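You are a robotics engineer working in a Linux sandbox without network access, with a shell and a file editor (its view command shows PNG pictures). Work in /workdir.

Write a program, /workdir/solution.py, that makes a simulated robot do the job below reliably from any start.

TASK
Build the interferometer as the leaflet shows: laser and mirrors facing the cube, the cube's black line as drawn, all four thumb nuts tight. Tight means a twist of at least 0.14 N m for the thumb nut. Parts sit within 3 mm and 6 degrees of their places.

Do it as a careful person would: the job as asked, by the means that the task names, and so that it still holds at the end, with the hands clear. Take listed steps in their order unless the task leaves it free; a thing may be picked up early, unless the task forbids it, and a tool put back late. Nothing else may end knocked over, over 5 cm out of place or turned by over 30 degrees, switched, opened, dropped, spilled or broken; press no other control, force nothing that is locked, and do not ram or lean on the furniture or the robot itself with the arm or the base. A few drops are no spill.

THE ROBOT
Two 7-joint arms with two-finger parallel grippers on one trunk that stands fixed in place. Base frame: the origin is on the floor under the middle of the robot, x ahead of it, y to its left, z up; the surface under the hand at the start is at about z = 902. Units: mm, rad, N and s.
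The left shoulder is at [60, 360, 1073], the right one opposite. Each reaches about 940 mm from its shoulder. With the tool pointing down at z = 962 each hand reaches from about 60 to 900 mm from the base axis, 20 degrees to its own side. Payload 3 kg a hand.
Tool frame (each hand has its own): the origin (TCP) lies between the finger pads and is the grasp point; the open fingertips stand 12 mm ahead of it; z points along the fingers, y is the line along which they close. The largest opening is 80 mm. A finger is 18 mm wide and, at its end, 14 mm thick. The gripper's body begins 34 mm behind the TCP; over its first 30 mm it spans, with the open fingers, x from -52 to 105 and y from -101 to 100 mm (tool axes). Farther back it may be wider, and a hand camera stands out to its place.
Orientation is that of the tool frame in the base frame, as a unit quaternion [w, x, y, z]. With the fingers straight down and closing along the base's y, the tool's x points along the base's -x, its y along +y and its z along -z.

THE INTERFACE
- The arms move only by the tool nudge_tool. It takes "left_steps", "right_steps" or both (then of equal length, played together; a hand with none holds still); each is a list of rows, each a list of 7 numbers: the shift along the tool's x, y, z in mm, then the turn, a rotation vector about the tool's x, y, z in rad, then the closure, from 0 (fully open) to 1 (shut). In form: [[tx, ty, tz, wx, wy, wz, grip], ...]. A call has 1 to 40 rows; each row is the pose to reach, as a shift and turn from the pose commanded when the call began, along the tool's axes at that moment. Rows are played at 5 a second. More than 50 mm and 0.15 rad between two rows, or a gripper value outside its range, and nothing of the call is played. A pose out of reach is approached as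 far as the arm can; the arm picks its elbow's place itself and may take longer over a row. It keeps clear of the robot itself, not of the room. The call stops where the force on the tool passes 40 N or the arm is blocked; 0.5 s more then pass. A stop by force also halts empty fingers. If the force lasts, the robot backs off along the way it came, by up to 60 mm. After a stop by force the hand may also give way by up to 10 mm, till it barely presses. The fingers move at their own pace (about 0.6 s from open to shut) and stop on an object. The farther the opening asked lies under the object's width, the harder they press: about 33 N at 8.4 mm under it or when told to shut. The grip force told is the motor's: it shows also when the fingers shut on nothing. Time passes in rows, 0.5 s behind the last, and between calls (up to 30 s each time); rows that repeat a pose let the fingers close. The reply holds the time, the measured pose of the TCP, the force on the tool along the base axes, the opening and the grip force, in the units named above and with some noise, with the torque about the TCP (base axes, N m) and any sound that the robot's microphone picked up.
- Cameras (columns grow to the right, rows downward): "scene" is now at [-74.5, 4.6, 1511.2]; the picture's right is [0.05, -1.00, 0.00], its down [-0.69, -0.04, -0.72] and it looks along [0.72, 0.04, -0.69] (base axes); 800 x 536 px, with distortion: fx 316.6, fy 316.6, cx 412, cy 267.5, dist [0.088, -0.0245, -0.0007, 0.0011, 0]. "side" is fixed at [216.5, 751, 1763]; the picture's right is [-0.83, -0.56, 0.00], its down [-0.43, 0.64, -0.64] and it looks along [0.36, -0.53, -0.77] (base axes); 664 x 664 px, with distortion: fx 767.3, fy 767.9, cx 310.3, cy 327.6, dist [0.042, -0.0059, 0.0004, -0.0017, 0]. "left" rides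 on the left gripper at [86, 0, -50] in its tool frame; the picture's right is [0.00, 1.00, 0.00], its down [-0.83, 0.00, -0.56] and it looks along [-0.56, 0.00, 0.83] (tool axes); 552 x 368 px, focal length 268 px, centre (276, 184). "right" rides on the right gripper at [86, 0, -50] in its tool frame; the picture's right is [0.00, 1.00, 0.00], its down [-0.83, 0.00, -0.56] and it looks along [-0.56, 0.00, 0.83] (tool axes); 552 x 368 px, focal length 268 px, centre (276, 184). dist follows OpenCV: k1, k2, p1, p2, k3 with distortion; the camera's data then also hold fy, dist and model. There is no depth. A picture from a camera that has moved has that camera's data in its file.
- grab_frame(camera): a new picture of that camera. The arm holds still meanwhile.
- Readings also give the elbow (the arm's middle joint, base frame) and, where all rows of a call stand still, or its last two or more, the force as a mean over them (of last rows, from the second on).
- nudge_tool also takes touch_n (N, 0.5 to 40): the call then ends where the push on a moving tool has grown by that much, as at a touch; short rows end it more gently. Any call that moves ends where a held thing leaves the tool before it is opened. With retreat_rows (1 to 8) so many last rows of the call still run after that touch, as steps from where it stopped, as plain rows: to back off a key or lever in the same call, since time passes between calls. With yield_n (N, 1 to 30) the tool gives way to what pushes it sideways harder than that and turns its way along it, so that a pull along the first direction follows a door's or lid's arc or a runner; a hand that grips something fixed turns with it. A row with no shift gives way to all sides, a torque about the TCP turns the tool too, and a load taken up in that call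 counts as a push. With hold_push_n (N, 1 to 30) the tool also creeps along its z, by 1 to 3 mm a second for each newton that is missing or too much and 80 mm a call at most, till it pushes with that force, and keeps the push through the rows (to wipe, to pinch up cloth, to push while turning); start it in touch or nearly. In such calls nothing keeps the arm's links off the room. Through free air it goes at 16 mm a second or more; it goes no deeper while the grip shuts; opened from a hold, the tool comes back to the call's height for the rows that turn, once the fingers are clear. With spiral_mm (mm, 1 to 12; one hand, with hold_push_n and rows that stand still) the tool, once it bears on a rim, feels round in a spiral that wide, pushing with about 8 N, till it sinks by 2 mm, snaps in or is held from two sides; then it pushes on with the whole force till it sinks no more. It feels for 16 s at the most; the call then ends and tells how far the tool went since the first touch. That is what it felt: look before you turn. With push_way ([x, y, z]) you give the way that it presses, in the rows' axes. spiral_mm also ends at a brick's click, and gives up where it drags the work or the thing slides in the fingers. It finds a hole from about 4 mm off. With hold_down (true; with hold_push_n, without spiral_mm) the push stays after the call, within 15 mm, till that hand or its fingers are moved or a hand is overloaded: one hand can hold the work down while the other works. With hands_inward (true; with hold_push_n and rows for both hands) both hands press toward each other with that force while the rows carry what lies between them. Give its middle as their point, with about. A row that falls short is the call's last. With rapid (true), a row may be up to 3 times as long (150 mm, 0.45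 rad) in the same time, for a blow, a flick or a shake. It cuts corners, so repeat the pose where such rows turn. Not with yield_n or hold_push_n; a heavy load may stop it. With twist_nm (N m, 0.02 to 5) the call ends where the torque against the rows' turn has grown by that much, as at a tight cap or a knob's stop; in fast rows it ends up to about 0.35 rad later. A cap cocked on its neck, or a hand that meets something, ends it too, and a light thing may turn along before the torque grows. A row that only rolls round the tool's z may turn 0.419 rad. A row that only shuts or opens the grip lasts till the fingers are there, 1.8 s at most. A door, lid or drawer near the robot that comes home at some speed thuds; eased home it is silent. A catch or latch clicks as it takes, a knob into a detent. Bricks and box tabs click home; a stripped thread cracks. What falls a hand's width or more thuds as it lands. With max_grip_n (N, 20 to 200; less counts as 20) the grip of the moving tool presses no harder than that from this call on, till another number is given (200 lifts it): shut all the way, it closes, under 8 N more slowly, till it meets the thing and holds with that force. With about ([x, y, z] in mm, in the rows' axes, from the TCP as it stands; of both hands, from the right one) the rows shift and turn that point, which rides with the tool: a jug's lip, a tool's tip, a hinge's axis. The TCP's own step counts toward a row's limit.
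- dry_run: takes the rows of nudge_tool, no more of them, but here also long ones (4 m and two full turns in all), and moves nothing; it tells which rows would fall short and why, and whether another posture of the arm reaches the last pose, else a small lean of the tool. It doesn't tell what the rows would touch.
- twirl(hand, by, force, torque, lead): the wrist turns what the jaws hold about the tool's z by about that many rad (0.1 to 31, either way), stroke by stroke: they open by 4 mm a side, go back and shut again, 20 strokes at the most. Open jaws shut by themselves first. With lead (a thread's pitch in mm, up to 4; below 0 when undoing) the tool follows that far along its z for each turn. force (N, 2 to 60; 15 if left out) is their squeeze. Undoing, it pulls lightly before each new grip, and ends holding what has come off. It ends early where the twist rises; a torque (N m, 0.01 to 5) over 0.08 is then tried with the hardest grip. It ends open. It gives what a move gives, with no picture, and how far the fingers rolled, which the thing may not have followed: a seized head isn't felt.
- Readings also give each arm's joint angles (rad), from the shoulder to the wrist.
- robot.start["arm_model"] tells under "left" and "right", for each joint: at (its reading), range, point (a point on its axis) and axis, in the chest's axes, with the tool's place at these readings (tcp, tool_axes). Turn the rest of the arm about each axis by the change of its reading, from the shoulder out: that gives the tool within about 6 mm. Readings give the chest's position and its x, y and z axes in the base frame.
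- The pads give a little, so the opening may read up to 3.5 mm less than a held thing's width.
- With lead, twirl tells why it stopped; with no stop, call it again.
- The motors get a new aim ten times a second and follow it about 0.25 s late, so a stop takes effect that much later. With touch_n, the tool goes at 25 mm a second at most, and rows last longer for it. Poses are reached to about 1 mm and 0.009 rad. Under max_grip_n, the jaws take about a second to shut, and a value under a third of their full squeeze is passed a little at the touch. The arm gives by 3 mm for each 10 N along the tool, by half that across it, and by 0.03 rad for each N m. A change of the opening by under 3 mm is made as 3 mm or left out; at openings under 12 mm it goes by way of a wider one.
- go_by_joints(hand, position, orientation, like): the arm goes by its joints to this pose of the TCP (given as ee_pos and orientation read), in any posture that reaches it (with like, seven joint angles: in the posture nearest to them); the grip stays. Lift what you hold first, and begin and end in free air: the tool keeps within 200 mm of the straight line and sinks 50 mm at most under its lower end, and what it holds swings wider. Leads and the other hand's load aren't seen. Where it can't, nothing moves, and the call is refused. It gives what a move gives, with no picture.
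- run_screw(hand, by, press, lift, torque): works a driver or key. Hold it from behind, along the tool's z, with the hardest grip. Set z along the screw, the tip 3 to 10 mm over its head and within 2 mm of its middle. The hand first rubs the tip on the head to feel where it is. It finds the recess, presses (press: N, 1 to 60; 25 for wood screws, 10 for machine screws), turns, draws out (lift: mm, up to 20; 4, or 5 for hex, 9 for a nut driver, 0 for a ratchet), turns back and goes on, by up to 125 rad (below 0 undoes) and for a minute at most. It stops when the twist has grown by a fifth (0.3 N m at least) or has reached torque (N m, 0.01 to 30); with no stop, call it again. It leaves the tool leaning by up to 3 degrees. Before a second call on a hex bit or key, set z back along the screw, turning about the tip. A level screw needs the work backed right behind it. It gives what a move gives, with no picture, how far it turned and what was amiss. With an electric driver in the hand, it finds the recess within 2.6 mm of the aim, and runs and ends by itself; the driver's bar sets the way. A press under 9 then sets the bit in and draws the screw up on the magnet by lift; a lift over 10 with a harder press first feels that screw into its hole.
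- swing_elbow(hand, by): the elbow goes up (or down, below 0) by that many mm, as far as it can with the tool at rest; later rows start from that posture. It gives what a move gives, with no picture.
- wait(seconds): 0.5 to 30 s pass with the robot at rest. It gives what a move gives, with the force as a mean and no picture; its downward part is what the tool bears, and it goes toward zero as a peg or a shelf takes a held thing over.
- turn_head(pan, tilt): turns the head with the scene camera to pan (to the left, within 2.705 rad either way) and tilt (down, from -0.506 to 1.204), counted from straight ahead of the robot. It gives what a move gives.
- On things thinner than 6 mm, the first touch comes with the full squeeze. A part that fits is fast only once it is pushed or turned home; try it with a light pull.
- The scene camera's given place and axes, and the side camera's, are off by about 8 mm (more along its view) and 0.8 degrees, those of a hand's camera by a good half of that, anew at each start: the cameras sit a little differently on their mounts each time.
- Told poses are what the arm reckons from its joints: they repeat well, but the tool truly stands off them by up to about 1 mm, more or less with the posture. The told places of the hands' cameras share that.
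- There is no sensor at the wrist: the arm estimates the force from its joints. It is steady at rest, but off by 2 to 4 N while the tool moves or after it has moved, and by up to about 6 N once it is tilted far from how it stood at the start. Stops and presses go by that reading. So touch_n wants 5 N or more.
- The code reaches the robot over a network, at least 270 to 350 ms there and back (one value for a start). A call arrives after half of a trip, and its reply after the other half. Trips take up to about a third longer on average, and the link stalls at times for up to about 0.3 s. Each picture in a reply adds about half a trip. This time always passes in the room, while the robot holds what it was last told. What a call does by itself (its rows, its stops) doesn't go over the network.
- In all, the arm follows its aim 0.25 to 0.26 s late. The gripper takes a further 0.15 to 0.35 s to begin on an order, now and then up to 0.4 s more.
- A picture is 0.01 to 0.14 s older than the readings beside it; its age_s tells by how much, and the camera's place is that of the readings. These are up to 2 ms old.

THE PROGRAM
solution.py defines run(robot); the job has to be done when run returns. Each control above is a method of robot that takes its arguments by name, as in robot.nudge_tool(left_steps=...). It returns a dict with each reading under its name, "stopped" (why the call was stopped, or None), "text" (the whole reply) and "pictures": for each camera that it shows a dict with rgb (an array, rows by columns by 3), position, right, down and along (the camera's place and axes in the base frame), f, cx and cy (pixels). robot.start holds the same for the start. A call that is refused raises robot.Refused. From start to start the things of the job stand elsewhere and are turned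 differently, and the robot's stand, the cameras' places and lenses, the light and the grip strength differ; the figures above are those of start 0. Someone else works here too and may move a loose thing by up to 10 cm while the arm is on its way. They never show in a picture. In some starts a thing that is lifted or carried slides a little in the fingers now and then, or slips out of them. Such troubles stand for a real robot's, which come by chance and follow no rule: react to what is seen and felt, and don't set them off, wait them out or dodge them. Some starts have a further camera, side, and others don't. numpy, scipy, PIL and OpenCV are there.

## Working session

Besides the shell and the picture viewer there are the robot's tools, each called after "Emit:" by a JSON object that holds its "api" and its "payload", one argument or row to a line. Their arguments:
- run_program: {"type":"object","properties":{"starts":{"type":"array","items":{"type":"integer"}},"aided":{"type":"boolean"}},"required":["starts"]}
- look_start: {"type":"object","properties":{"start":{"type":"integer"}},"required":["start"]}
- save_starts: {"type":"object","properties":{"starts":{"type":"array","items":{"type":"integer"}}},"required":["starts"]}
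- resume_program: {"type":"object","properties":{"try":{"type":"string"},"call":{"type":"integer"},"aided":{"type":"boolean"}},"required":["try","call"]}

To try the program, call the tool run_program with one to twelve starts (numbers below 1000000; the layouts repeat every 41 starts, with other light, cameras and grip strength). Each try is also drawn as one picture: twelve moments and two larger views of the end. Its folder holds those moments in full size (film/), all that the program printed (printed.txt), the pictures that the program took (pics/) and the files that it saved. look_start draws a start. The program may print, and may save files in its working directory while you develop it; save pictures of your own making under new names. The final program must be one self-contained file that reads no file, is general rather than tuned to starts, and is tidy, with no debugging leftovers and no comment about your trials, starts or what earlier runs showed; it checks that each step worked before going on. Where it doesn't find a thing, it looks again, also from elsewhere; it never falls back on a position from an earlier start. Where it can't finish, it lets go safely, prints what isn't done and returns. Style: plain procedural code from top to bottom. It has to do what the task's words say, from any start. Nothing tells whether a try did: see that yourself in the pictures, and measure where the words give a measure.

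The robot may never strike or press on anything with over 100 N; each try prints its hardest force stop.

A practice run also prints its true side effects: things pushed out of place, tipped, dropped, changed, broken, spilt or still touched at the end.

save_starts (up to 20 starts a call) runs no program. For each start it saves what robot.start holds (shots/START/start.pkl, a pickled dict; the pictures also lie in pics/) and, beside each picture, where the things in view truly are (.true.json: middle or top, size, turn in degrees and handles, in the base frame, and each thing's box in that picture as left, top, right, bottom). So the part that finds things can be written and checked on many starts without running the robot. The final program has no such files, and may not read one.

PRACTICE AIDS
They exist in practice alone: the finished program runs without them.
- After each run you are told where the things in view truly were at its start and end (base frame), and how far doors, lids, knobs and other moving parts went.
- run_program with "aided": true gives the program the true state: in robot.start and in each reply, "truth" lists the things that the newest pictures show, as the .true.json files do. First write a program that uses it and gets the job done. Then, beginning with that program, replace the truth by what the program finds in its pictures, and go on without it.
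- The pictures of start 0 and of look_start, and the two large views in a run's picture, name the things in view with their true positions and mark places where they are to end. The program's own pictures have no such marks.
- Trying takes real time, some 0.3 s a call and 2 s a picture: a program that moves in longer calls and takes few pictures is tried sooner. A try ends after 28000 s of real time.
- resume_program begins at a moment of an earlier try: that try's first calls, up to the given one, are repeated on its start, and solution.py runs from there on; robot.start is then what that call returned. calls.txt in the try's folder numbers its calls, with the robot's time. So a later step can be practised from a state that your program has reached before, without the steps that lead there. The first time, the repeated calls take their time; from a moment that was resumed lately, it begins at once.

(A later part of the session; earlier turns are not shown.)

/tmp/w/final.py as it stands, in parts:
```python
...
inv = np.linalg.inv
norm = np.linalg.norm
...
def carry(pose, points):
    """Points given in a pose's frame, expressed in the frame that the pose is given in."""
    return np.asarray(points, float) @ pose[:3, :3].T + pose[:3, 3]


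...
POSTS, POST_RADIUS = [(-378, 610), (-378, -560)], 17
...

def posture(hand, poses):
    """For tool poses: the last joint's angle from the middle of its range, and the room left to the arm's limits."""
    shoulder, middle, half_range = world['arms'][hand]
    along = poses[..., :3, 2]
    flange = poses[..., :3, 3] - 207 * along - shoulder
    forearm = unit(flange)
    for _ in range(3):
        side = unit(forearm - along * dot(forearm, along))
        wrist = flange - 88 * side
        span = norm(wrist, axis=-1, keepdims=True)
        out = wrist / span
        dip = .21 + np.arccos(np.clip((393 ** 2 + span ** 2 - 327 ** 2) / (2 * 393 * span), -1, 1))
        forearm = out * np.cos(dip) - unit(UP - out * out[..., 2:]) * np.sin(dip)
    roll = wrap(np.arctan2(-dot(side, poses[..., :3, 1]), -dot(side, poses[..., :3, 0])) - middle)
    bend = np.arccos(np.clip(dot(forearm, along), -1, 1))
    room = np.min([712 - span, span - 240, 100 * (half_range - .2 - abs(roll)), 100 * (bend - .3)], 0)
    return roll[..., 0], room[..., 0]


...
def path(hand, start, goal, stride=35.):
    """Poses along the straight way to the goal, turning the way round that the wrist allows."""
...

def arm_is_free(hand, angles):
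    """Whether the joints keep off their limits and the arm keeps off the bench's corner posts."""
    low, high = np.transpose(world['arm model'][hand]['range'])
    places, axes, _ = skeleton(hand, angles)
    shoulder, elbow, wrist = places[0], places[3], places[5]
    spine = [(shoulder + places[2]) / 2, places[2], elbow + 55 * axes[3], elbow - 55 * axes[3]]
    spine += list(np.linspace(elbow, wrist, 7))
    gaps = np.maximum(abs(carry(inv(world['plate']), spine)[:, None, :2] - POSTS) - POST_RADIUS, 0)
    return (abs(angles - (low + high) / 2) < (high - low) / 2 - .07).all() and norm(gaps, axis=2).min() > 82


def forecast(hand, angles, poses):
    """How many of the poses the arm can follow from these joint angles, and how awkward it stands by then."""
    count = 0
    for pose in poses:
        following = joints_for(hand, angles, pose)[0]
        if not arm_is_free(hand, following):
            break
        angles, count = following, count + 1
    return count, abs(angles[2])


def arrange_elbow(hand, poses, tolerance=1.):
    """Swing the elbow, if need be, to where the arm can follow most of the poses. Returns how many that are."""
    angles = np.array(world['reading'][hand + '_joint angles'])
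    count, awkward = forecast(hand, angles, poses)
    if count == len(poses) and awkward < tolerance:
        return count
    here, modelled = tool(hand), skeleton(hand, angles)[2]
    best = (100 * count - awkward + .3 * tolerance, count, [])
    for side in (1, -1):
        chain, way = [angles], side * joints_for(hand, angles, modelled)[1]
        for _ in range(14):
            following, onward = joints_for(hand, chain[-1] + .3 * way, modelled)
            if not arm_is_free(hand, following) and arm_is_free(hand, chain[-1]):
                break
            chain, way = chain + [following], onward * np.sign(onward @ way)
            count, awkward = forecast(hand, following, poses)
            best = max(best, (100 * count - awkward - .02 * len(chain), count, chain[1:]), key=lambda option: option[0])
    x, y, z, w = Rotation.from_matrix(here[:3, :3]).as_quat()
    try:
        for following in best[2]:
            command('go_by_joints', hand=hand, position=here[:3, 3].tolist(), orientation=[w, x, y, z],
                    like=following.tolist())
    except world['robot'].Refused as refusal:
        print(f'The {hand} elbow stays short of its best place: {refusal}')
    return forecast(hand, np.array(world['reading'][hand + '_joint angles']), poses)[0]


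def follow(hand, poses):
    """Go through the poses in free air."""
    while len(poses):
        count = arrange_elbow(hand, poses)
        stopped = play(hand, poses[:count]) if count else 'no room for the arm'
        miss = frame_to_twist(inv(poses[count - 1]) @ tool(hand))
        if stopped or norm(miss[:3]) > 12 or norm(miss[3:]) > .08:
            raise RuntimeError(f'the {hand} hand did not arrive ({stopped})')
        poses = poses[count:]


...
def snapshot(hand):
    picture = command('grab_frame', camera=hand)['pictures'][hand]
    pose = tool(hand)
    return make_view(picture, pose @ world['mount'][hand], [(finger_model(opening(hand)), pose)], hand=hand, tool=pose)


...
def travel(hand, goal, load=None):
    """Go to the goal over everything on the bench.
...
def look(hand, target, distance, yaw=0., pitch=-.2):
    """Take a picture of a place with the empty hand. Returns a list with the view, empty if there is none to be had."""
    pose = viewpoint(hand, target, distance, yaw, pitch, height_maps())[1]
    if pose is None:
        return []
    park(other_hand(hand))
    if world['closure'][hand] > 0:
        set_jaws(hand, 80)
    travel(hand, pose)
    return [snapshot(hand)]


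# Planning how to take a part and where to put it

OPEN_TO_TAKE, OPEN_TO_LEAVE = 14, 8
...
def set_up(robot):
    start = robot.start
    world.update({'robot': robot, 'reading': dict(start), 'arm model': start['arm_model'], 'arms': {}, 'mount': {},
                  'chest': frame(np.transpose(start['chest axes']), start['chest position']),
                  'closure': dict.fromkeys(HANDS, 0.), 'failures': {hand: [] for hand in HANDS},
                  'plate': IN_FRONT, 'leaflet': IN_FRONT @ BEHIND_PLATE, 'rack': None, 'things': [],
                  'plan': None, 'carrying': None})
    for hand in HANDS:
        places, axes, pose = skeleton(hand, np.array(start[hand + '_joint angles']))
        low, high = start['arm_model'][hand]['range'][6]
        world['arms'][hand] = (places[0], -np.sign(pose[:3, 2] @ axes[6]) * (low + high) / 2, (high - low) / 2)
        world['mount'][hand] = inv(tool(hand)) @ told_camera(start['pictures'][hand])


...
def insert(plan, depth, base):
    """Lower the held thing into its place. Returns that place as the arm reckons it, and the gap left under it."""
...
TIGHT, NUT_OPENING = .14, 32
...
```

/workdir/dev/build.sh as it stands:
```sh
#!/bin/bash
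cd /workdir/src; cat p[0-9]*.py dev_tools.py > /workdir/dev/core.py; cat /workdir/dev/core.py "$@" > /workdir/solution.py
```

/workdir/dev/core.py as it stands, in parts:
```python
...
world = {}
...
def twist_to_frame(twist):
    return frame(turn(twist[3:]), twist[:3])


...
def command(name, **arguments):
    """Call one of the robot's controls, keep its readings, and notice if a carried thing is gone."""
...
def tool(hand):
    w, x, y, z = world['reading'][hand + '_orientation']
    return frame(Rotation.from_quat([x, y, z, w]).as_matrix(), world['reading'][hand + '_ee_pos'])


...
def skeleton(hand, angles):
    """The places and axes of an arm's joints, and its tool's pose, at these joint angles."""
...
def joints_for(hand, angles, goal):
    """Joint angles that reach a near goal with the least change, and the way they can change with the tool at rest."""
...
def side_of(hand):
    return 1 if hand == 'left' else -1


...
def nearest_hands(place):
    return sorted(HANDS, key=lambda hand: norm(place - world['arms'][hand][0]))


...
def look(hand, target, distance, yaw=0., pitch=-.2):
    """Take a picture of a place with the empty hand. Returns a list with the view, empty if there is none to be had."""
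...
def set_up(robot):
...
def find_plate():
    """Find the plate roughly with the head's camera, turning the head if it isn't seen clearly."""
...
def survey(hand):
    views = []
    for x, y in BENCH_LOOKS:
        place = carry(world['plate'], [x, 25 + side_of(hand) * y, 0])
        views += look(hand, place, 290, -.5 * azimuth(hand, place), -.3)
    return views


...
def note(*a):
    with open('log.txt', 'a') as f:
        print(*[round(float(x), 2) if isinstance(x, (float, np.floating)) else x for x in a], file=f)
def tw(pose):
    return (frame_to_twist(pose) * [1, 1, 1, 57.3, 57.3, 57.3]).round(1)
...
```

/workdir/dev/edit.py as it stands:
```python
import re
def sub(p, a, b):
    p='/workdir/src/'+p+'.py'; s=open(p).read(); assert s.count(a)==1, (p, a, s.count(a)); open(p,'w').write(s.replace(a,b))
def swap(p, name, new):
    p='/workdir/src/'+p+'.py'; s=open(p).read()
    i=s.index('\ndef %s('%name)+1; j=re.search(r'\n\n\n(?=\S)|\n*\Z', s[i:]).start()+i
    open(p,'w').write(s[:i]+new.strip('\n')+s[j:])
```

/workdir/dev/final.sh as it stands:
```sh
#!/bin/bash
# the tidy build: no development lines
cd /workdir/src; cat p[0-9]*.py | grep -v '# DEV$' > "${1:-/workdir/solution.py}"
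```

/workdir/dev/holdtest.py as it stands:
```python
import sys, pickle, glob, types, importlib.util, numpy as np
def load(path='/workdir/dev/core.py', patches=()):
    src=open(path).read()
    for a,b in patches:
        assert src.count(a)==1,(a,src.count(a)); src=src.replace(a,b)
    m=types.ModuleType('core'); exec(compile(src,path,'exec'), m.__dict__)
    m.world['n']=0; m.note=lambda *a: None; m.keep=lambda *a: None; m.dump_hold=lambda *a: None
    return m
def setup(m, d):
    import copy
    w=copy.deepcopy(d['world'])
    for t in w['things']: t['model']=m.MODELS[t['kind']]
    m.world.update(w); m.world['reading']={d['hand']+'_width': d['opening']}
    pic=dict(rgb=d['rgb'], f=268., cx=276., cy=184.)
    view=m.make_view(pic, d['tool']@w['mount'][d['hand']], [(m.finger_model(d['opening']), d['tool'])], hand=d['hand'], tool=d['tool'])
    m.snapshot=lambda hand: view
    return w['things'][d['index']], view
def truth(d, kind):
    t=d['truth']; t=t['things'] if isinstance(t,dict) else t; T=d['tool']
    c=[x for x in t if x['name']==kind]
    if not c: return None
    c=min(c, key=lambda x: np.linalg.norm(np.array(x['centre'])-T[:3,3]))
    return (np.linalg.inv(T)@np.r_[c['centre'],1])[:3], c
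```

Emit:
{"api": "run_program", "payload": {
  "starts": [101],
  "aided": true
}}

```text
start 101: the program ran to its end; ended at 8 s after 4 calls; force stops 0; side effects: none; picture: runs/039_start101/film.png
truly, at the start (base frame, mm): cell mount middle [397.0, 34.0, 922.0], turned -40.0 degrees; cell mount middle [593.0, -227.0, 924.0], turned 63.0 degrees; mirror cell middle [692.0, -265.0, 933.0], turned -91.0 degrees; mirror cell middle [691.0, -320.0, 933.0], turned -91.0 degrees; lens cell middle [693.0, -210.0, 933.0], turned -91.0 degrees; lens holder middle [805.0, 355.0, 922.0], turned -28.0 degrees; prism table middle [597.0, 383.0, 918.0], turned 37.0 degrees; splitter cube middle [897.0, 448.0, 913.0], turned -144.0 degrees; viewing screen middle [367.0, 416.0, 934.0], turned -165.0 degrees; laser riser middle [565.0, 507.0, 917.0], turned -168.0 degrees; laser head middle [660.0, 469.0, 916.0], turned 40.0 degrees; clamp bridge middle [518.0, 393.0, 920.0], turned 101.0 degrees; thumb nut middle [357.0, -289.0, 910.0], turned 10.0 degrees; thumb nut middle [524.0, -197.0, 912.0], turned -21.0 degrees; thumb nut middle [440.0, -52.0, 910.0], turned 65.0 degrees; thumb nut middle [617.0, -132.0, 912.0], turned 21.0 degrees
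truly, at the end (base frame, mm): cell mount middle [397.0, 34.0, 922.0], turned -40.0 degrees; cell mount middle [593.0, -227.0, 924.0], turned 63.0 degrees; mirror cell middle [692.0, -265.0, 933.0], turned -91.0 degrees; mirror cell middle [691.0, -320.0, 933.0], turned -91.0 degrees; lens cell middle [693.0, -210.0, 933.0], turned -91.0 degrees; lens holder middle [805.0, 355.0, 922.0], turned -28.0 degrees; prism table middle [597.0, 383.0, 918.0], turned 37.0 degrees; splitter cube middle [897.0, 448.0, 913.0], turned -144.0 degrees; viewing screen middle [367.0, 416.0, 934.0], turned -165.0 degrees; laser riser middle [565.0, 507.0, 917.0], turned -168.0 degrees; laser head middle [660.0, 469.0, 916.0], turned 40.0 degrees; clamp bridge middle [518.0, 393.0, 920.0], turned 101.0 degrees; thumb nut middle [357.0, -289.0, 910.0], turned 10.0 degrees; thumb nut middle [524.0, -197.0, 912.0], turned -21.0 degrees; thumb nut middle [440.0, -52.0, 910.0], turned 65.0 degrees; thumb nut middle [617.0, -132.0, 912.0], turned 21.0 degrees
[0.103, -0.065, 0.061, 1.848, 0.005, 1.358, 0.162] [120.9, -348.9, 1394.0]
like [-0.112, -0.067, 0.269, 1.848, 0.019, 1.358, 0.151] got [0.103, -0.065, 0.061, 1.848, 0.005, 1.358, 0.162] [120.9, -348.9, 1394.0] None
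the right hand did not arrive (no room for the arm)
like [-0.112, -0.067, 0.269, 1.848, 0.019, 1.358, 0.151] got [0.103, -0.065, 0.061, 1.848, 0.005, 1.358, 0.162] [120.9, -348.9, 1394.0] None
the right hand did not arrive (no room for the arm)
like [-0.112, -0.067, 0.269, 1.848, 0.019, 1.358, 0.151] got [0.103, -0.065, 0.061, 1.848, 0.005, 1.358, 0.162] [120.9, -348.9, 1394.0] None
the right hand did not arrive (no room for the arm)
like [-0.112, -0.067, 0.269, 1.848, 0.019, 1.358, 0.151] got [0.103, -0.065, 0.061, 1.848, 0.005, 1.358, 0.162] [120.9, -348.9, 1394.0] None
the right hand did not arrive (no room for the arm)
```

```bash
cd /workdir; ls -d runs/038* 2>/dev/null; cat runs/038*/printed.txt 2>/dev/null | head; cat > /tmp/w/tail_a.py <<'E'


def run(robot):
    set_up(robot); find_plate()
    def swing_test(hand, size):
        angles = np.array(world['reading'][hand + '_joint angles']); here, modelled = tool(hand), skeleton(hand, angles)[2]
        way = joints_for(hand, angles, modelled)[1]; way *= np.sign(way[2])
        like = angles
        for k in range(int(round(abs(size) / .05))):
            like, onward = joints_for(hand, like + .05 * np.sign(size) * way, modelled); way = onward * np.sign(onward @ way)
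        x, y, z, w = Rotation.from_matrix(here[:3, :3]).as_quat()
        try:
            r = command('go_by_joints', hand=hand, position=here[:3, 3].tolist(), orientation=[w, x, y, z], like=like.tolist())
            print(hand, size, 'from', angles[:3], 'like', like[:3], 'got', np.array(r[hand + '_joint angles'][:3]), r[hand + '_elbow'], r['text'][:60].replace('\n', ' '))
        except robot.Refused as e: print(hand, size, 'refused', e)
    for size in (.1, .2, .3, .4, .5, .6, -.3, -.3, .3, -.6):
        swing_test('left', size)
    for size in (.3, .4, .5, .6, .3, -.3):
        swing_test('right', size)
E
dev/build.sh /tmp/w/tail_a.py
```

```text
(no output)
```

Emit:
{"api": "run_program", "payload": {
  "starts": [101],
  "aided": true
}}

```text
start 101: the program ran to its end; ended at 24 s after 16 calls; force stops 0; side effects: none; picture: runs/040_start101/film.png
truly, at the start (base frame, mm): cell mount middle [397.0, 34.0, 922.0], turned -40.0 degrees; cell mount middle [593.0, -227.0, 924.0], turned 63.0 degrees; mirror cell middle [692.0, -265.0, 933.0], turned -91.0 degrees; mirror cell middle [691.0, -320.0, 933.0], turned -91.0 degrees; lens cell middle [693.0, -210.0, 933.0], turned -91.0 degrees; lens holder middle [805.0, 355.0, 922.0], turned -28.0 degrees; prism table middle [597.0, 383.0, 918.0], turned 37.0 degrees; splitter cube middle [897.0, 448.0, 913.0], turned -144.0 degrees; viewing screen middle [367.0, 416.0, 934.0], turned -165.0 degrees; laser riser middle [565.0, 507.0, 917.0], turned -168.0 degrees; laser head middle [660.0, 469.0, 916.0], turned 40.0 degrees; clamp bridge middle [518.0, 393.0, 920.0], turned 101.0 degrees; thumb nut middle [357.0, -289.0, 910.0], turned 10.0 degrees; thumb nut middle [524.0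, -197.0, 912.0], turned -21.0 degrees; thumb nut middle [440.0, -52.0, 910.0], turned 65.0 degrees; thumb nut middle [617.0, -132.0, 912.0], turned 21.0 degrees
truly, at the end (base frame, mm): cell mount middle [397.0, 34.0, 922.0], turned -40.0 degrees; cell mount middle [593.0, -227.0, 924.0], turned 63.0 degrees; mirror cell middle [692.0, -265.0, 933.0], turned -91.0 degrees; mirror cell middle [691.0, -320.0, 933.0], turned -91.0 degrees; lens cell middle [693.0, -210.0, 933.0], turned -91.0 degrees; lens holder middle [805.0, 355.0, 922.0], turned -28.0 degrees; prism table middle [597.0, 383.0, 918.0], turned 37.0 degrees; splitter cube middle [897.0, 448.0, 913.0], turned -144.0 degrees; viewing screen middle [367.0, 416.0, 934.0], turned -165.0 degrees; laser riser middle [565.0, 507.0, 917.0], turned -168.0 degrees; laser head middle [660.0, 469.0, 916.0], turned 40.0 degrees; clamp bridge middle [518.0, 393.0, 920.0], turned 101.0 degrees; thumb nut middle [357.0, -289.0, 910.0], turned 10.0 degrees; thumb nut middle [524.0, -197.0, 912.0], turned -21.0 degrees; thumb nut middle [440.0, -52.0, 910.0], turned 65.0 degrees; thumb nut middle [617.0, -132.0, 912.0], turned 21.0 degrees
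 0.2 from [ 0.07 -0.42  0.17] like [-0.07 -0.43  0.29] got [-0.05 -0.43  0.27] [2.0, 334.9, 1392.9] time: 2.6 left_ee_pos: [472.0, 239.0, 1219.9] left_orientati
left 0.3 from [-0.05 -0.43  0.27] like [-0.27 -0.46  0.44] got [-0.22 -0.45  0.4 ] [-2.0, 313.2, 1390.1] time: 4.0 left_ee_pos: [471.8, 238.6, 1219.9] left_orientati
left 0.4 from [-0.22 -0.45  0.4 ] like [-0.51 -0.53  0.61] got [-0.51 -0.53  0.62] [-5.2, 269.0, 1380.1] time: 5.5 left_ee_pos: [471.7, 238.5, 1219.7] left_orientati
left 0.5 from [-0.51 -0.53  0.62] like [-0.84 -0.69  0.81] got [-0.83 -0.68  0.81] [-0.9, 206.0, 1354.9] time: 7.0 left_ee_pos: [472.1, 238.9, 1220.0] left_orientati
left 0.6 from [-0.83 -0.68  0.81] like [-1.17 -0.96  0.91] got [-1.1 -0.9  0.9] [20.9, 137.9, 1310.1] time: 8.5 left_ee_pos: [472.2, 238.6, 1219.6] left_orientati
left -0.3 from [-1.1 -0.9  0.9] like [-0.93 -0.76  0.85] got [-0.87 -0.71  0.83] [0.9, 195.1, 1348.8] time: 9.9 left_ee_pos: [472.0, 238.1, 1219.6] left_orientati
left -0.3 from [-0.87 -0.71  0.83] like [-0.68 -0.6   0.73] got [-0.63 -0.57  0.69] [-4.9, 248.1, 1373.0] time: 11.4 left_ee_pos: [472.1, 238.1, 1219.9] left_orientat
left 0.3 from [-0.63 -0.57  0.69] like [-0.82 -0.68  0.81] got [-0.83 -0.68  0.81] [-1.1, 204.8, 1354.0] time: 12.8 left_ee_pos: [472.1, 238.3, 1220.2] left_orientat
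left -0.6 from [-0.83 -0.68  0.81] like [-0.42 -0.5   0.56] got [-0.39 -0.49  0.53] [-3.9, 288.8, 1385.0] time: 14.5 left_ee_pos: [472.0, 238.8, 1220.2] left_orientat
right 0.3 from [ 0.1  -0.07  0.06] like [-0.11 -0.07  0.27] got [ 0.1  -0.07  0.06] [120.9, -348.9, 1394.0] time: 15.9 left_ee_pos: [472.1, 238.6, 1220.1] left_orientat
right 0.4 from [ 0.1  -0.07  0.06] like [-0.18 -0.07  0.34] got [-0.17 -0.07  0.33] [120.3, -343.8, 1394.0] time: 17.4 left_ee_pos: [472.0, 238.7, 1220.1] left_orientat
right 0.5 from [-0.17 -0.07  0.33] like [-0.53 -0.08  0.67] got [-0.44 -0.08  0.59] [120.1, -338.1, 1392.9] time: 19.0 left_ee_pos: [472.1, 238.6, 1220.1] left_orientat
right 0.6 from [-0.44 -0.08  0.59] like [-0.88 -0.12  0.99] got [-0.77 -0.1   0.89] [118.1, -327.0, 1393.0] time: 20.5 left_ee_pos: [472.0, 238.8, 1220.1] left_orientat
right 0.3 from [-0.77 -0.1   0.89] like [-0.99 -0.14  1.09] got [-1.04 -0.16  1.13] [117.0, -309.2, 1391.0] time: 21.9 left_ee_pos: [472.0, 238.7, 1220.1] left_orientat
right -0.3 from [-1.04 -0.16  1.13] like [-0.82 -0.11  0.94] got [-0.78 -0.11  0.91] [118.2, -325.9, 1392.8] time: 23.4 left_ee_pos: [472.1, 238.4, 1220.1] left_orientat
```

```bash
cd /tmp/w; cat > e3.py <<'E'
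import sys; sys.path.insert(0,'/workdir/dev')
from edit import *
swap('p4', 'arm_is_free', '''
def arm_room(hand, angles):
    """The room that an arm has to spare beyond its margins to its joints' limits and to the bench's corner posts."""
    low, high = np.transpose(world['arm model'][hand]['range'])
    places, axes, _ = skeleton(hand, angles)
    shoulder, elbow, wrist = places[0], places[3], places[5]
    spine = [(shoulder + places[2]) / 2, places[2], elbow + 55 * axes[3], elbow - 55 * axes[3]]
    spine += list(np.linspace(elbow, wrist, 7))
    gaps = np.maximum(abs(carry(inv(world['plate']), spine)[:, None, :2] - POSTS) - POST_RADIUS, 0)
    return min(300 * (np.minimum(angles - low, high - angles).min() - .07), norm(gaps, axis=2).min() - 82)
''')
sub('p4', "def forecast(hand, angles, poses):", "def forecast(hand, angles, poses, least_room=0.):")
sub('p4', """        if not arm_is_free(hand, following):
            break
        angles, count""", """        if arm_room(hand, following) < least_room:
            break
        angles, count""")
sub('p4', "if not arm_is_free(hand, following) and arm_is_free(hand, chain[-1]):", "if arm_room(hand, following) < min(0, arm_room(hand, chain[-1]) - 3):")
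sub('p4', """    angles = np.array(world['reading'][hand + '_joint angles'])
    count, awkward""", """    angles = joints(hand)
    count, awkward""")
sub('p4', "forecast(hand, np.array(world['reading'][hand + '_joint angles']), poses)[0]", "forecast(hand, joints(hand), poses)[0]")
sub('p4', '''def posture(hand, poses):''', '''def joints(hand):
    return np.array(world['reading'][hand + '_joint angles'])


def posture(hand, poses):''')
sub('p8', "skeleton(hand, np.array(start[hand + '_joint angles']))", "skeleton(hand, joints(hand))")
sub('p4', '''    """Go through the poses in free air."""
    while len(poses):
        count = arrange_elbow(hand, poses)
''', '''    """Go through the poses in free air. Where the arm has no room to spare, it goes a short way on smaller margins."""
    while len(poses):
        count = arrange_elbow(hand, poses)
        if not count: note('  TIGHT SPOT', hand, arm_room(hand, joints(hand)), joints(hand))  # DEV
        count = count or forecast(hand, joints(hand), poses[:3], min(arm_room(hand, joints(hand)) - 1, -12))[0]
''')
sub('p5', '''    travel(hand, pose)
    return [snapshot(hand)]''', '''    try:
        travel(hand, pose)
    except RuntimeError as trouble:
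        print(f'A view is left out: {trouble}.')
        return []
    return [snapshot(hand)]''')
E
python3 e3.py; /workdir/dev/build.sh; /workdir/dev/final.sh /tmp/w/final.py; python3 /workdir/dev/lint.py /tmp/w/final.py; grep -n "arm_is_free" /workdir/src/*.py
```

```text
unused top ['run']
```

Emit:
{"api": "save_starts", "payload": {
  "starts": [123,124,125,126,127,128,129,130,131,132,133,134,135,136,137,138,139,140,141,142]
}}

```text
shots/123: start.pkl, pics/000_scene.true.json, pics/000_right.true.json, pics/000_left.true.json, pics/000_side.true.json
shots/124: start.pkl, pics/000_scene.true.json, pics/000_right.true.json, pics/000_left.true.json, pics/000_side.true.json
shots/125: start.pkl, pics/000_scene.true.json, pics/000_right.true.json, pics/000_left.true.json, pics/000_side.true.json
shots/126: start.pkl, pics/000_scene.true.json, pics/000_right.true.json, pics/000_left.true.json, pics/000_side.true.json
shots/127: start.pkl, pics/000_scene.true.json, pics/000_right.true.json, pics/000_left.true.json, pics/000_side.true.json
shots/128: start.pkl, pics/000_scene.true.json, pics/000_right.true.json, pics/000_left.true.json, pics/000_side.true.json
shots/129: start.pkl, pics/000_scene.true.json, pics/000_right.true.json, pics/000_left.true.json, pics/000_side.true.json
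shots/130: start.pkl, pics/000_scene.true.json, pics/000_right.true.json, pics/000_left.true.json, pics/000_side.true.json
shots/131: start.pkl, pics/000_scene.true.json, pics/000_right.true.json, pics/000_left.true.json, pics/000_side.true.json
shots/132: start.pkl, pics/000_scene.true.json, pics/000_right.true.json, pics/000_left.true.json, pics/000_side.true.json
shots/133: start.pkl, pics/000_scene.true.json, pics/000_right.true.json, pics/000_left.true.json, pics/000_side.true.json
shots/134: start.pkl, pics/000_scene.true.json, pics/000_right.true.json, pics/000_left.true.json, pics/000_side.true.json
shots/135: start.pkl, pics/000_scene.true.json, pics/000_right.true.json, pics/000_left.true.json, pics/000_side.true.json
shots/136: start.pkl, pics/000_scene.true.json, pics/000_right.true.json, pics/000_left.true.json, pics/000_side.true.json
shots/137: start.pkl, pics/000_scene.true.json, pics/000_right.true.json, pics/000_left.true.json, pics/000_side.true.json
shots/138: start.pkl, pics/000_scene.true.json, pics/000_right.true.json, pics/000_left.true.json, pics/000_side.true.json
shots/139: start.pkl, pics/000_scene.true.json, pics/000_right.true.json, pics/000_left.true.json, pics/000_side.true.json
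shots/140: start.pkl, pics/000_scene.true.json, pics/000_right.true.json, pics/000_left.true.json, pics/000_side.true.json
shots/141: start.pkl, pics/000_scene.true.json, pics/000_right.true.json, pics/000_left.true.json, pics/000_side.true.json
shots/142: start.pkl, pics/000_scene.true.json, pics/000_right.true.json, pics/000_left.true.json, pics/000_side.true.json
```

Emit:
{"api": "save_starts", "payload": {
  "starts": [143,144,145,146,147,148,149,150,151,152,60,183,224,265,306,347,177,218,181,222]
}}

```text
shots/143: start.pkl, pics/000_scene.true.json, pics/000_right.true.json, pics/000_left.true.json, pics/000_side.true.json
shots/144: start.pkl, pics/000_scene.true.json, pics/000_right.true.json, pics/000_left.true.json, pics/000_side.true.json
shots/145: start.pkl, pics/000_scene.true.json, pics/000_right.true.json, pics/000_left.true.json, pics/000_side.true.json
shots/146: start.pkl, pics/000_scene.true.json, pics/000_right.true.json, pics/000_left.true.json, pics/000_side.true.json
shots/147: start.pkl, pics/000_scene.true.json, pics/000_right.true.json, pics/000_left.true.json, pics/000_side.true.json
shots/148: start.pkl, pics/000_scene.true.json, pics/000_right.true.json, pics/000_left.true.json, pics/000_side.true.json
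shots/149: start.pkl, pics/000_scene.true.json, pics/000_right.true.json, pics/000_left.true.json, pics/000_side.true.json
shots/150: start.pkl, pics/000_scene.true.json, pics/000_right.true.json, pics/000_left.true.json, pics/000_side.true.json
shots/151: start.pkl, pics/000_scene.true.json, pics/000_right.true.json, pics/000_left.true.json, pics/000_side.true.json
shots/152: start.pkl, pics/000_scene.true.json, pics/000_right.true.json, pics/000_left.true.json, pics/000_side.true.json
shots/60: start.pkl, pics/000_scene.true.json, pics/000_right.true.json, pics/000_left.true.json, pics/000_side.true.json
shots/183: start.pkl, pics/000_scene.true.json, pics/000_right.true.json, pics/000_left.true.json, pics/000_side.true.json
shots/224: start.pkl, pics/000_scene.true.json, pics/000_right.true.json, pics/000_left.true.json, pics/000_side.true.json
shots/265: start.pkl, pics/000_scene.true.json, pics/000_right.true.json, pics/000_left.true.json, pics/000_side.true.json
shots/306: start.pkl, pics/000_scene.true.json, pics/000_right.true.json, pics/000_left.true.json, pics/000_side.true.json
shots/347: start.pkl, pics/000_scene.true.json, pics/000_right.true.json, pics/000_left.true.json, pics/000_side.true.json
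shots/177: start.pkl, pics/000_scene.true.json, pics/000_right.true.json, pics/000_left.true.json, pics/000_side.true.json
shots/218: start.pkl, pics/000_scene.true.json, pics/000_right.true.json, pics/000_left.true.json, pics/000_side.true.json
shots/181: start.pkl, pics/000_scene.true.json, pics/000_right.true.json, pics/000_left.true.json, pics/000_side.true.json
shots/222: start.pkl, pics/000_scene.true.json, pics/000_right.true.json, pics/000_left.true.json, pics/000_side.true.json
```

```bash
cd /tmp/w; cat > a2.py <<'E'
import sys, os; sys.path.insert(0,'/workdir/dev')
from holdtest import *
from scipy.spatial.transform import Rotation
np.set_printoptions(precision=1, suppress=True, linewidth=200)
m=load(); W=m.world; norm=np.linalg.norm
events=[]
m.note=lambda *a: events.append(a) if 'TIGHT' in str(a[0]) or a[0]=='scene' else None
m.snapshot=lambda hand: 1
class Fake:
    class Refused(Exception): pass
    def __init__(s,start):
        s.start=start; s.calls=0; s.joints=0; s.least=1e9
        s.q={h:np.array(s.start[h+'_joint angles']) for h in m.HANDS}; s.w={h:80. for h in m.HANDS}; s.dice=np.random.default_rng(1)
    def read(s):
        r={'stopped':None,'text':''}
        for h in m.HANDS:
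            T=m.skeleton(h,s.q[h])[2]; x,y,z,w=Rotation.from_matrix(T[:3,:3]).as_quat()
            r.update({h+'_ee_pos':T[:3,3],h+'_orientation':[w,x,y,z],h+'_width':s.w[h],h+'_joint angles':s.q[h].copy()})
        return r
    def nudge_tool(s,**a):
        s.calls+=1
        for h in m.HANDS:
            if h+'_steps' in a:
                base=m.tool(h)
                for row in a[h+'_steps']:
                    s.q[h]=m.joints_for(h,s.q[h],base@m.twist_to_frame(np.array(row[:6])))[0]; s.w[h]=80*(1-row[6]); s.least=min(s.least,m.arm_room(h,s.q[h]))
        return s.read()
    def go_by_joints(s,hand,position,orientation,like):
        s.joints+=1
        if norm(np.array(like)-s.q[hand])>.35 or abs(s.q[hand][1])>.2: s.q[hand]=np.array(like)
        return s.read()
names=sorted(int(n) for n in os.listdir('/workdir/shots'))[int(sys.argv[1])::2]
for n in names:
    r=Fake(pickle.load(open(f'/workdir/shots/{n}/start.pkl','rb'))); W.clear(); W['n']=0; m.set_up(r); events.clear()
    m.find_plate(); sc=events[0][1]; events.clear()
    rooms=[m.arm_room(h,m.joints(h)) for h in m.HANDS]; cnt=[]
    try:
        for hand in m.nearest_hands(W['plate'][:3,3]):
            v=[]
            for (x, y), distance, yaw, pitch in m.PLATE_LOOKS:
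                v += m.look(hand, m.carry(W['plate'], [x, y, 0]), distance, m.side_of(hand) * yaw, pitch)
            cnt+=[len(v),len(m.survey(hand))]
    except RuntimeError as e: print('  FAIL',e)
    print(n,n%41,'scene %.2f'%sc,m.tw(W['plate'])[[0,1,5]],'L',m.np.array(r.start['left_ee_pos']),'R',np.array(r.start['right_ee_pos']),'rooms',np.array(rooms),cnt,'least %.0f'%r.least,'tight',len(events),flush=True)
E
(timeout 560 python3 a2.py 0 > o1.txt 2>&1 &  timeout 560 python3 a2.py 1 > o2.txt 2>&1; wait); cat o1.txt o2.txt | sort -n
```

```text
0 0 scene 0.83 [568. -28.   0.] L [ 571.1  167.3 1216.8] R [ 569.5 -355.3 1232. ] rooms [98.78 93.79] [5, 6, 5, 6] least 57 tight 0
1 1 scene 0.86 [656. -92.   0.] L [ 620.8   36.7 1218.8] R [ 414.5 -386.8 1280. ] rooms [ 96.07 170.38] [5, 6, 5, 6] least 14 tight 0
2 2 scene 0.88 [592. -12.   0.] L [ 484.    30.  1285.5] R [ 414.3 -348.8 1188.5] rooms [144.48 114.93] [5, 6, 5, 6] least 42 tight 0
3 3 scene 0.75 [676. 128.   0.] L [ 497.3  233.1 1181.9] R [ 576.  -298.2 1260.6] rooms [248.66   2.31] [5, 6, 5, 6] least 2 tight 0
4 4 scene 0.85 [645.7 -88.7  -1.5] L [ 625.8  129.2 1188.6] R [ 527.3 -437.9 1195.3] rooms [ 81.   141.29] [5, 6, 5, 6] least 19 tight 0
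5 5 scene 0.90 [700. -44.   0.] L [ 622.1  220.4 1259. ] R [ 498.3 -229.4 1253.6] rooms [121.47 215.09] [5, 6, 5, 6] least 34 tight 0
6 6 scene 0.83 [596. -44.   0.] L [ 525.9  174.4 1237. ] R [ 518.1 -300.3 1258.7] rooms [101.11 150.79] [5, 6, 5, 6] least 53 tight 0
7 7 scene 0.85 [688.  28.   0.] L [ 470.7  117.8 1274.4] R [ 501.1 -329.9 1232.5] rooms [224.45  92.28] [5, 6, 5, 6] least 4 tight 0
8 8 scene 0.81 [624. -36.   0.] L [ 532.3  225.4 1283.6] R [ 481.7 -193.7 1251.9] rooms [124.4  167.75] [5, 6, 5, 6] least 44 tight 0
9 9 scene 0.88 [588. -44.   0.] L [ 554.2   82.  1227.5] R [ 522.4 -396.4 1192.6] rooms [104.14 130.05] [5, 6, 5, 6] least 53 tight 0
10 10 scene 0.87 [575.3 -26.8  -1.5] L [ 476.5   91.1 1184.3] R [ 486.9 -337.9 1244.7] rooms [127.25 124.23] [5, 6, 5, 6] least 44 tight 0
11 11 scene 0.83 [596.   8.   0.] L [ 497.2  189.8 1264.6] R [ 551.8 -365.9 1229.4] rooms [159.23  89.96] [5, 6, 5, 6] least 39 tight 0
12 12 scene 0.82 [ 560. -148.    0.] L [ 619.2   93.8 1188.6] R [ 476.  -334.5 1176.2] rooms [ 11.56 212.06] [5, 6, 5, 6] least 3 tight 0
13 13 scene 0.88 [576.  56.   0.] L [ 453.2  242.9 1198.4] R [ 638.9 -212.1 1254.6] rooms [217.65  20.52] [5, 6, 5, 6] least 0 tight 0
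14 14 scene 0.80 [708. -88.   0.] L [ 481.4   58.4 1285. ] R [ 471.6 -304.2 1249.6] rooms [142.83 226.54] [5, 6, 5, 6] least 5 tight 0
15 15 scene 0.86 [582.7 -51.   -1.5] L [ 608.2  241.9 1261.3] R [ 552.9 -292.5 1214.5] rooms [ 80.87 115.43] [5, 6, 5, 6] least 55 tight 0
16 16 scene 0.86 [676. -84.   0.] L [ 579.4  169.  1235.8] R [ 528.1 -406.7 1194.4] rooms [ 98.22 158.59] [5, 6, 5, 6] least 9 tight 0
17 17 scene 0.88 [576.  72.   0.] L [ 562.5  343.6 1221.6] R [ 648.9 -165.4 1194.2] rooms [188.74  17.6 ] [5, 6, 5, 6] least 1 tight 0
18 18 scene 0.88 [688. -36.   0.] L [ 644.8  217.2 1204.3] R [ 567.7 -390.2 1199.1] rooms [114.69 120.59] [5, 6, 5, 6] least 40 tight 0
19 19 scene 0.83 [576.  76.   0.] L [ 552.2  289.7 1195.2] R [ 490.2 -164.1 1266.7] rooms [197.76  43.56] [5, 6, 5, 6] least 1 tight 0
20 20 scene 0.81 [656. -48.   0.] L [ 624.1  181.4 1222.6] R [ 509.1 -348.7 1273. ] rooms [ 99.15 152.35] [5, 6, 5, 6] least 36 tight 0
21 21 scene 0.86 [574.5  54.8   1.5] L [ 581.8  234.3 1197.4] R [ 612.6 -283.  1254. ] rooms [159.85  22.62] [5, 6, 5, 6] least 13 tight 0
22 22 scene 0.82 [632.  16.   0.] L [ 630.3  247.3 1196.7] R [ 505.5 -266.6 1198.8] rooms [141.55 126.64] [5, 6, 5, 6] least 23 tight 0
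23 23 scene 0.80 [624.4  15.9  -1.5] L [ 565.6  229.4 1221. ] R [ 463.1 -243.7 1282.2] rooms [173.82 124.98] [5, 6, 5, 6] least 16 tight 0
24 24 scene 0.85 [640. -96.   0.] L [ 660.2  152.6 1200.5] R [ 538.1 -348.9 1180.4] rooms [ 51.32 201.04] [5, 6, 5, 6] least 8 tight 0
25 25 scene 0.84 [576.  28.   0.] L [ 569.8  204.5 1188.4] R [ 512.3 -257.9 1264.2] rooms [151.21  81.58] [5, 6, 5, 6] least 23 tight 0
26 26 scene 0.86 [636. -84.   0.] L [ 484.4   21.3 1285.5] R [ 405.9 -361.5 1267.7] rooms [ 94.92 177.67] [5, 6, 5, 6] least 5 tight 0
27 27 scene 0.85 [672.  84.   0.] L [ 531.   288.7 1223. ] R [ 481.8 -235.7 1216.5] rooms [260.44  87.75] [5, 6, 5, 6] least 1 tight 0
28 28 scene 0.89 [688.  12.   0.] L [ 616.6  239.1 1206.6] R [ 460.6 -250.1 1228.4] rooms [166.49 153.86] [5, 6, 5, 6] least 19 tight 0
29 29 scene 0.87 [624. 120.   0.] L [ 454.1  303.9 1267.7] R [ 519.4 -128.6 1232.9] rooms [275.36  37.74] [5, 6, 5, 6] least 3 tight 0
60 19 scene 0.85 [564.  60.   0.] L [ 505.5  197.8 1239.1] R [ 575.6 -194.2 1212.1] rooms [190.33  15.13] [5, 6, 5, 6] least 1 tight 0
101 19 scene 0.86 [572.  76.   0.] L [ 472.   239.1 1219.9] R [ 595.5 -269.9 1185.7] rooms [222.22  -2.47] [5, 6, 5, 6] least -3 tight 1
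123 0 scene 0.83 [572. -16.   0.] L [ 625.6  236.  1258.3] R [ 604.1 -293.6 1282.4] rooms [102.84  75.33] [5, 6, 5, 6] least 48 tight 0
124 1 scene 0.91 [646.2 -83.3   1.5] L [ 483.7   34.6 1285.2] R [ 446.  -301.5 1250.7] rooms [ 82.27 230.64] [5, 6, 5, 6] least 2 tight 0
125 2 scene 0.87 [564. -40.   0.] L [ 559.5   13.2 1232.1] R [ 433.1 -358.3 1263.5] rooms [140.83 133.35] [5, 6, 5, 6] least 48 tight 0
126 3 scene 0.82 [648. 104.   0.] L [ 565.1  255.7 1281.6] R [ 534.5 -239.8 1227.4] rooms [244.11  51.17] [5, 6, 5, 6] least 3 tight 0
127 4 scene 0.75 [ 628. -108.    0.] L [ 333.8   38.  1179.3] R [ 486.5 -443.4 1200.7] rooms [107.79 163.4 ] [5, 6, 5, 6] least 2 tight 0
128 5 scene 0.90 [688. -44.   0.] L [ 515.8  142.3 1196.3] R [ 563.4 -298.6 1211.9] rooms [163.99 174.09] [5, 6, 5, 6] least 38 tight 0
129 6 scene 0.86 [564. -24.   0.] L [ 506.7  118.  1215.3] R [ 470.  -271.2 1230.3] rooms [106.16 140.42] [5, 6, 5, 6] least 51 tight 0
130 7 scene 0.86 [680.  20.   0.] L [ 629.3  252.5 1207.9] R [ 625.1 -308.7 1227.2] rooms [163.67  92.55] [5, 6, 5, 6] least 11 tight 0
131 8 scene 0.82 [635.1 -36.4  -1.5] L [ 647.8  231.1 1197.4] R [ 488.6 -290.1 1188.1] rooms [105.75 159.02] [5, 6, 5, 6] least 43 tight 0
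132 9 scene 0.86 [572. -32.   0.] L [ 592.2  105.8 1227.5] R [ 473.2 -279.6 1274. ] rooms [116.49 145.58] [5, 6, 5, 6] least 56 tight 0
133 10 scene 0.84 [564. -40.   0.] L [ 531.4   95.6 1274.5] R [ 478.1 -348.7 1227.1] rooms [ 98.99 141.53] [5, 6, 5, 6] least 53 tight 0
134 11 scene 0.85 [583.9   3.1   1.5] L [ 589.9  158.3 1241.3] R [ 559.1 -357.9 1227.7] rooms [124.14  99.73] [5, 6, 5, 6] least 54 tight 0
135 12 scene 0.80 [ 584. -152.    0.] L [ 482.2   54.1 1284.9] R [ 512.8 -347.7 1239.9] rooms [  6.6  232.48] [5, 6, 5, 6] least 6 tight 0
136 13 scene 0.86 [593.8  68.7  -1.5] L [ 442.5  270.3 1189.8] R [ 556.4 -101.3 1282.6] rooms [204.56  16.61] [5, 6, 5, 6] least 11 tight 0
137 14 scene 0.79 [709.6 -94.4  -1.5] L [ 478.3   83.3 1283.4] R [ 572.8 -393.6 1238.7] rooms [167.22 166.87] [5, 6, 5, 6] least 16 tight 0
138 15 scene 0.84 [601.3 -48.5   1.5] L [ 532.8  153.9 1266.5] R [ 531.6 -335.8 1190.1] rooms [ 78.79 169.4 ] [5, 6, 5, 6] least 38 tight 0
139 16 scene 0.84 [672. -68.   0.] L [ 476.5   93.4 1264. ] R [ 569.  -340.6 1187.6] rooms [139.37 177.05] [5, 6, 5, 6] least 32 tight 0
140 17 scene 0.88 [604.  88.   0.] L [ 488.6  279.  1204.3] R [ 551.7 -190.4 1183.7] rooms [248.19  29.99] [5, 6, 5, 6] least 13 tight 0
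141 18 scene 0.86 [680. -36.   0.] L [ 601.3   89.5 1195.1] R [ 498.8 -290.3 1235.9] rooms [135.52 177.08] [5, 6, 5, 6] least 42 tight 0
142 19 scene 0.81 [545.8  82.1   1.5] L [ 514.8  234.9 1265.7] R [ 588.  -170.5 1191.7] rooms [187.89   5.49] [5, 6, 5, 6] least 2 tight 0
143 20 scene 0.86 [628. -52.   0.] L [ 561.   166.  1217.1] R [ 505.7 -247.4 1207.4] rooms [100.73 178.63] [5, 6, 5, 6] least 38 tight 0
144 21 scene 0.86 [574.2  66.8   1.5] L [ 654.9  189.8 1229.1] R [ 503.3 -225.7 1213.9] rooms [192.35  80.98] [5, 6, 5, 6] least 3 tight 0
145 22 scene 0.81 [660.  16.   0.] L [ 581.8  186.6 1245. ] R [ 584.5 -373.1 1235.1] rooms [168.11  78.56] [5, 6, 5, 6] least 13 tight 0
```

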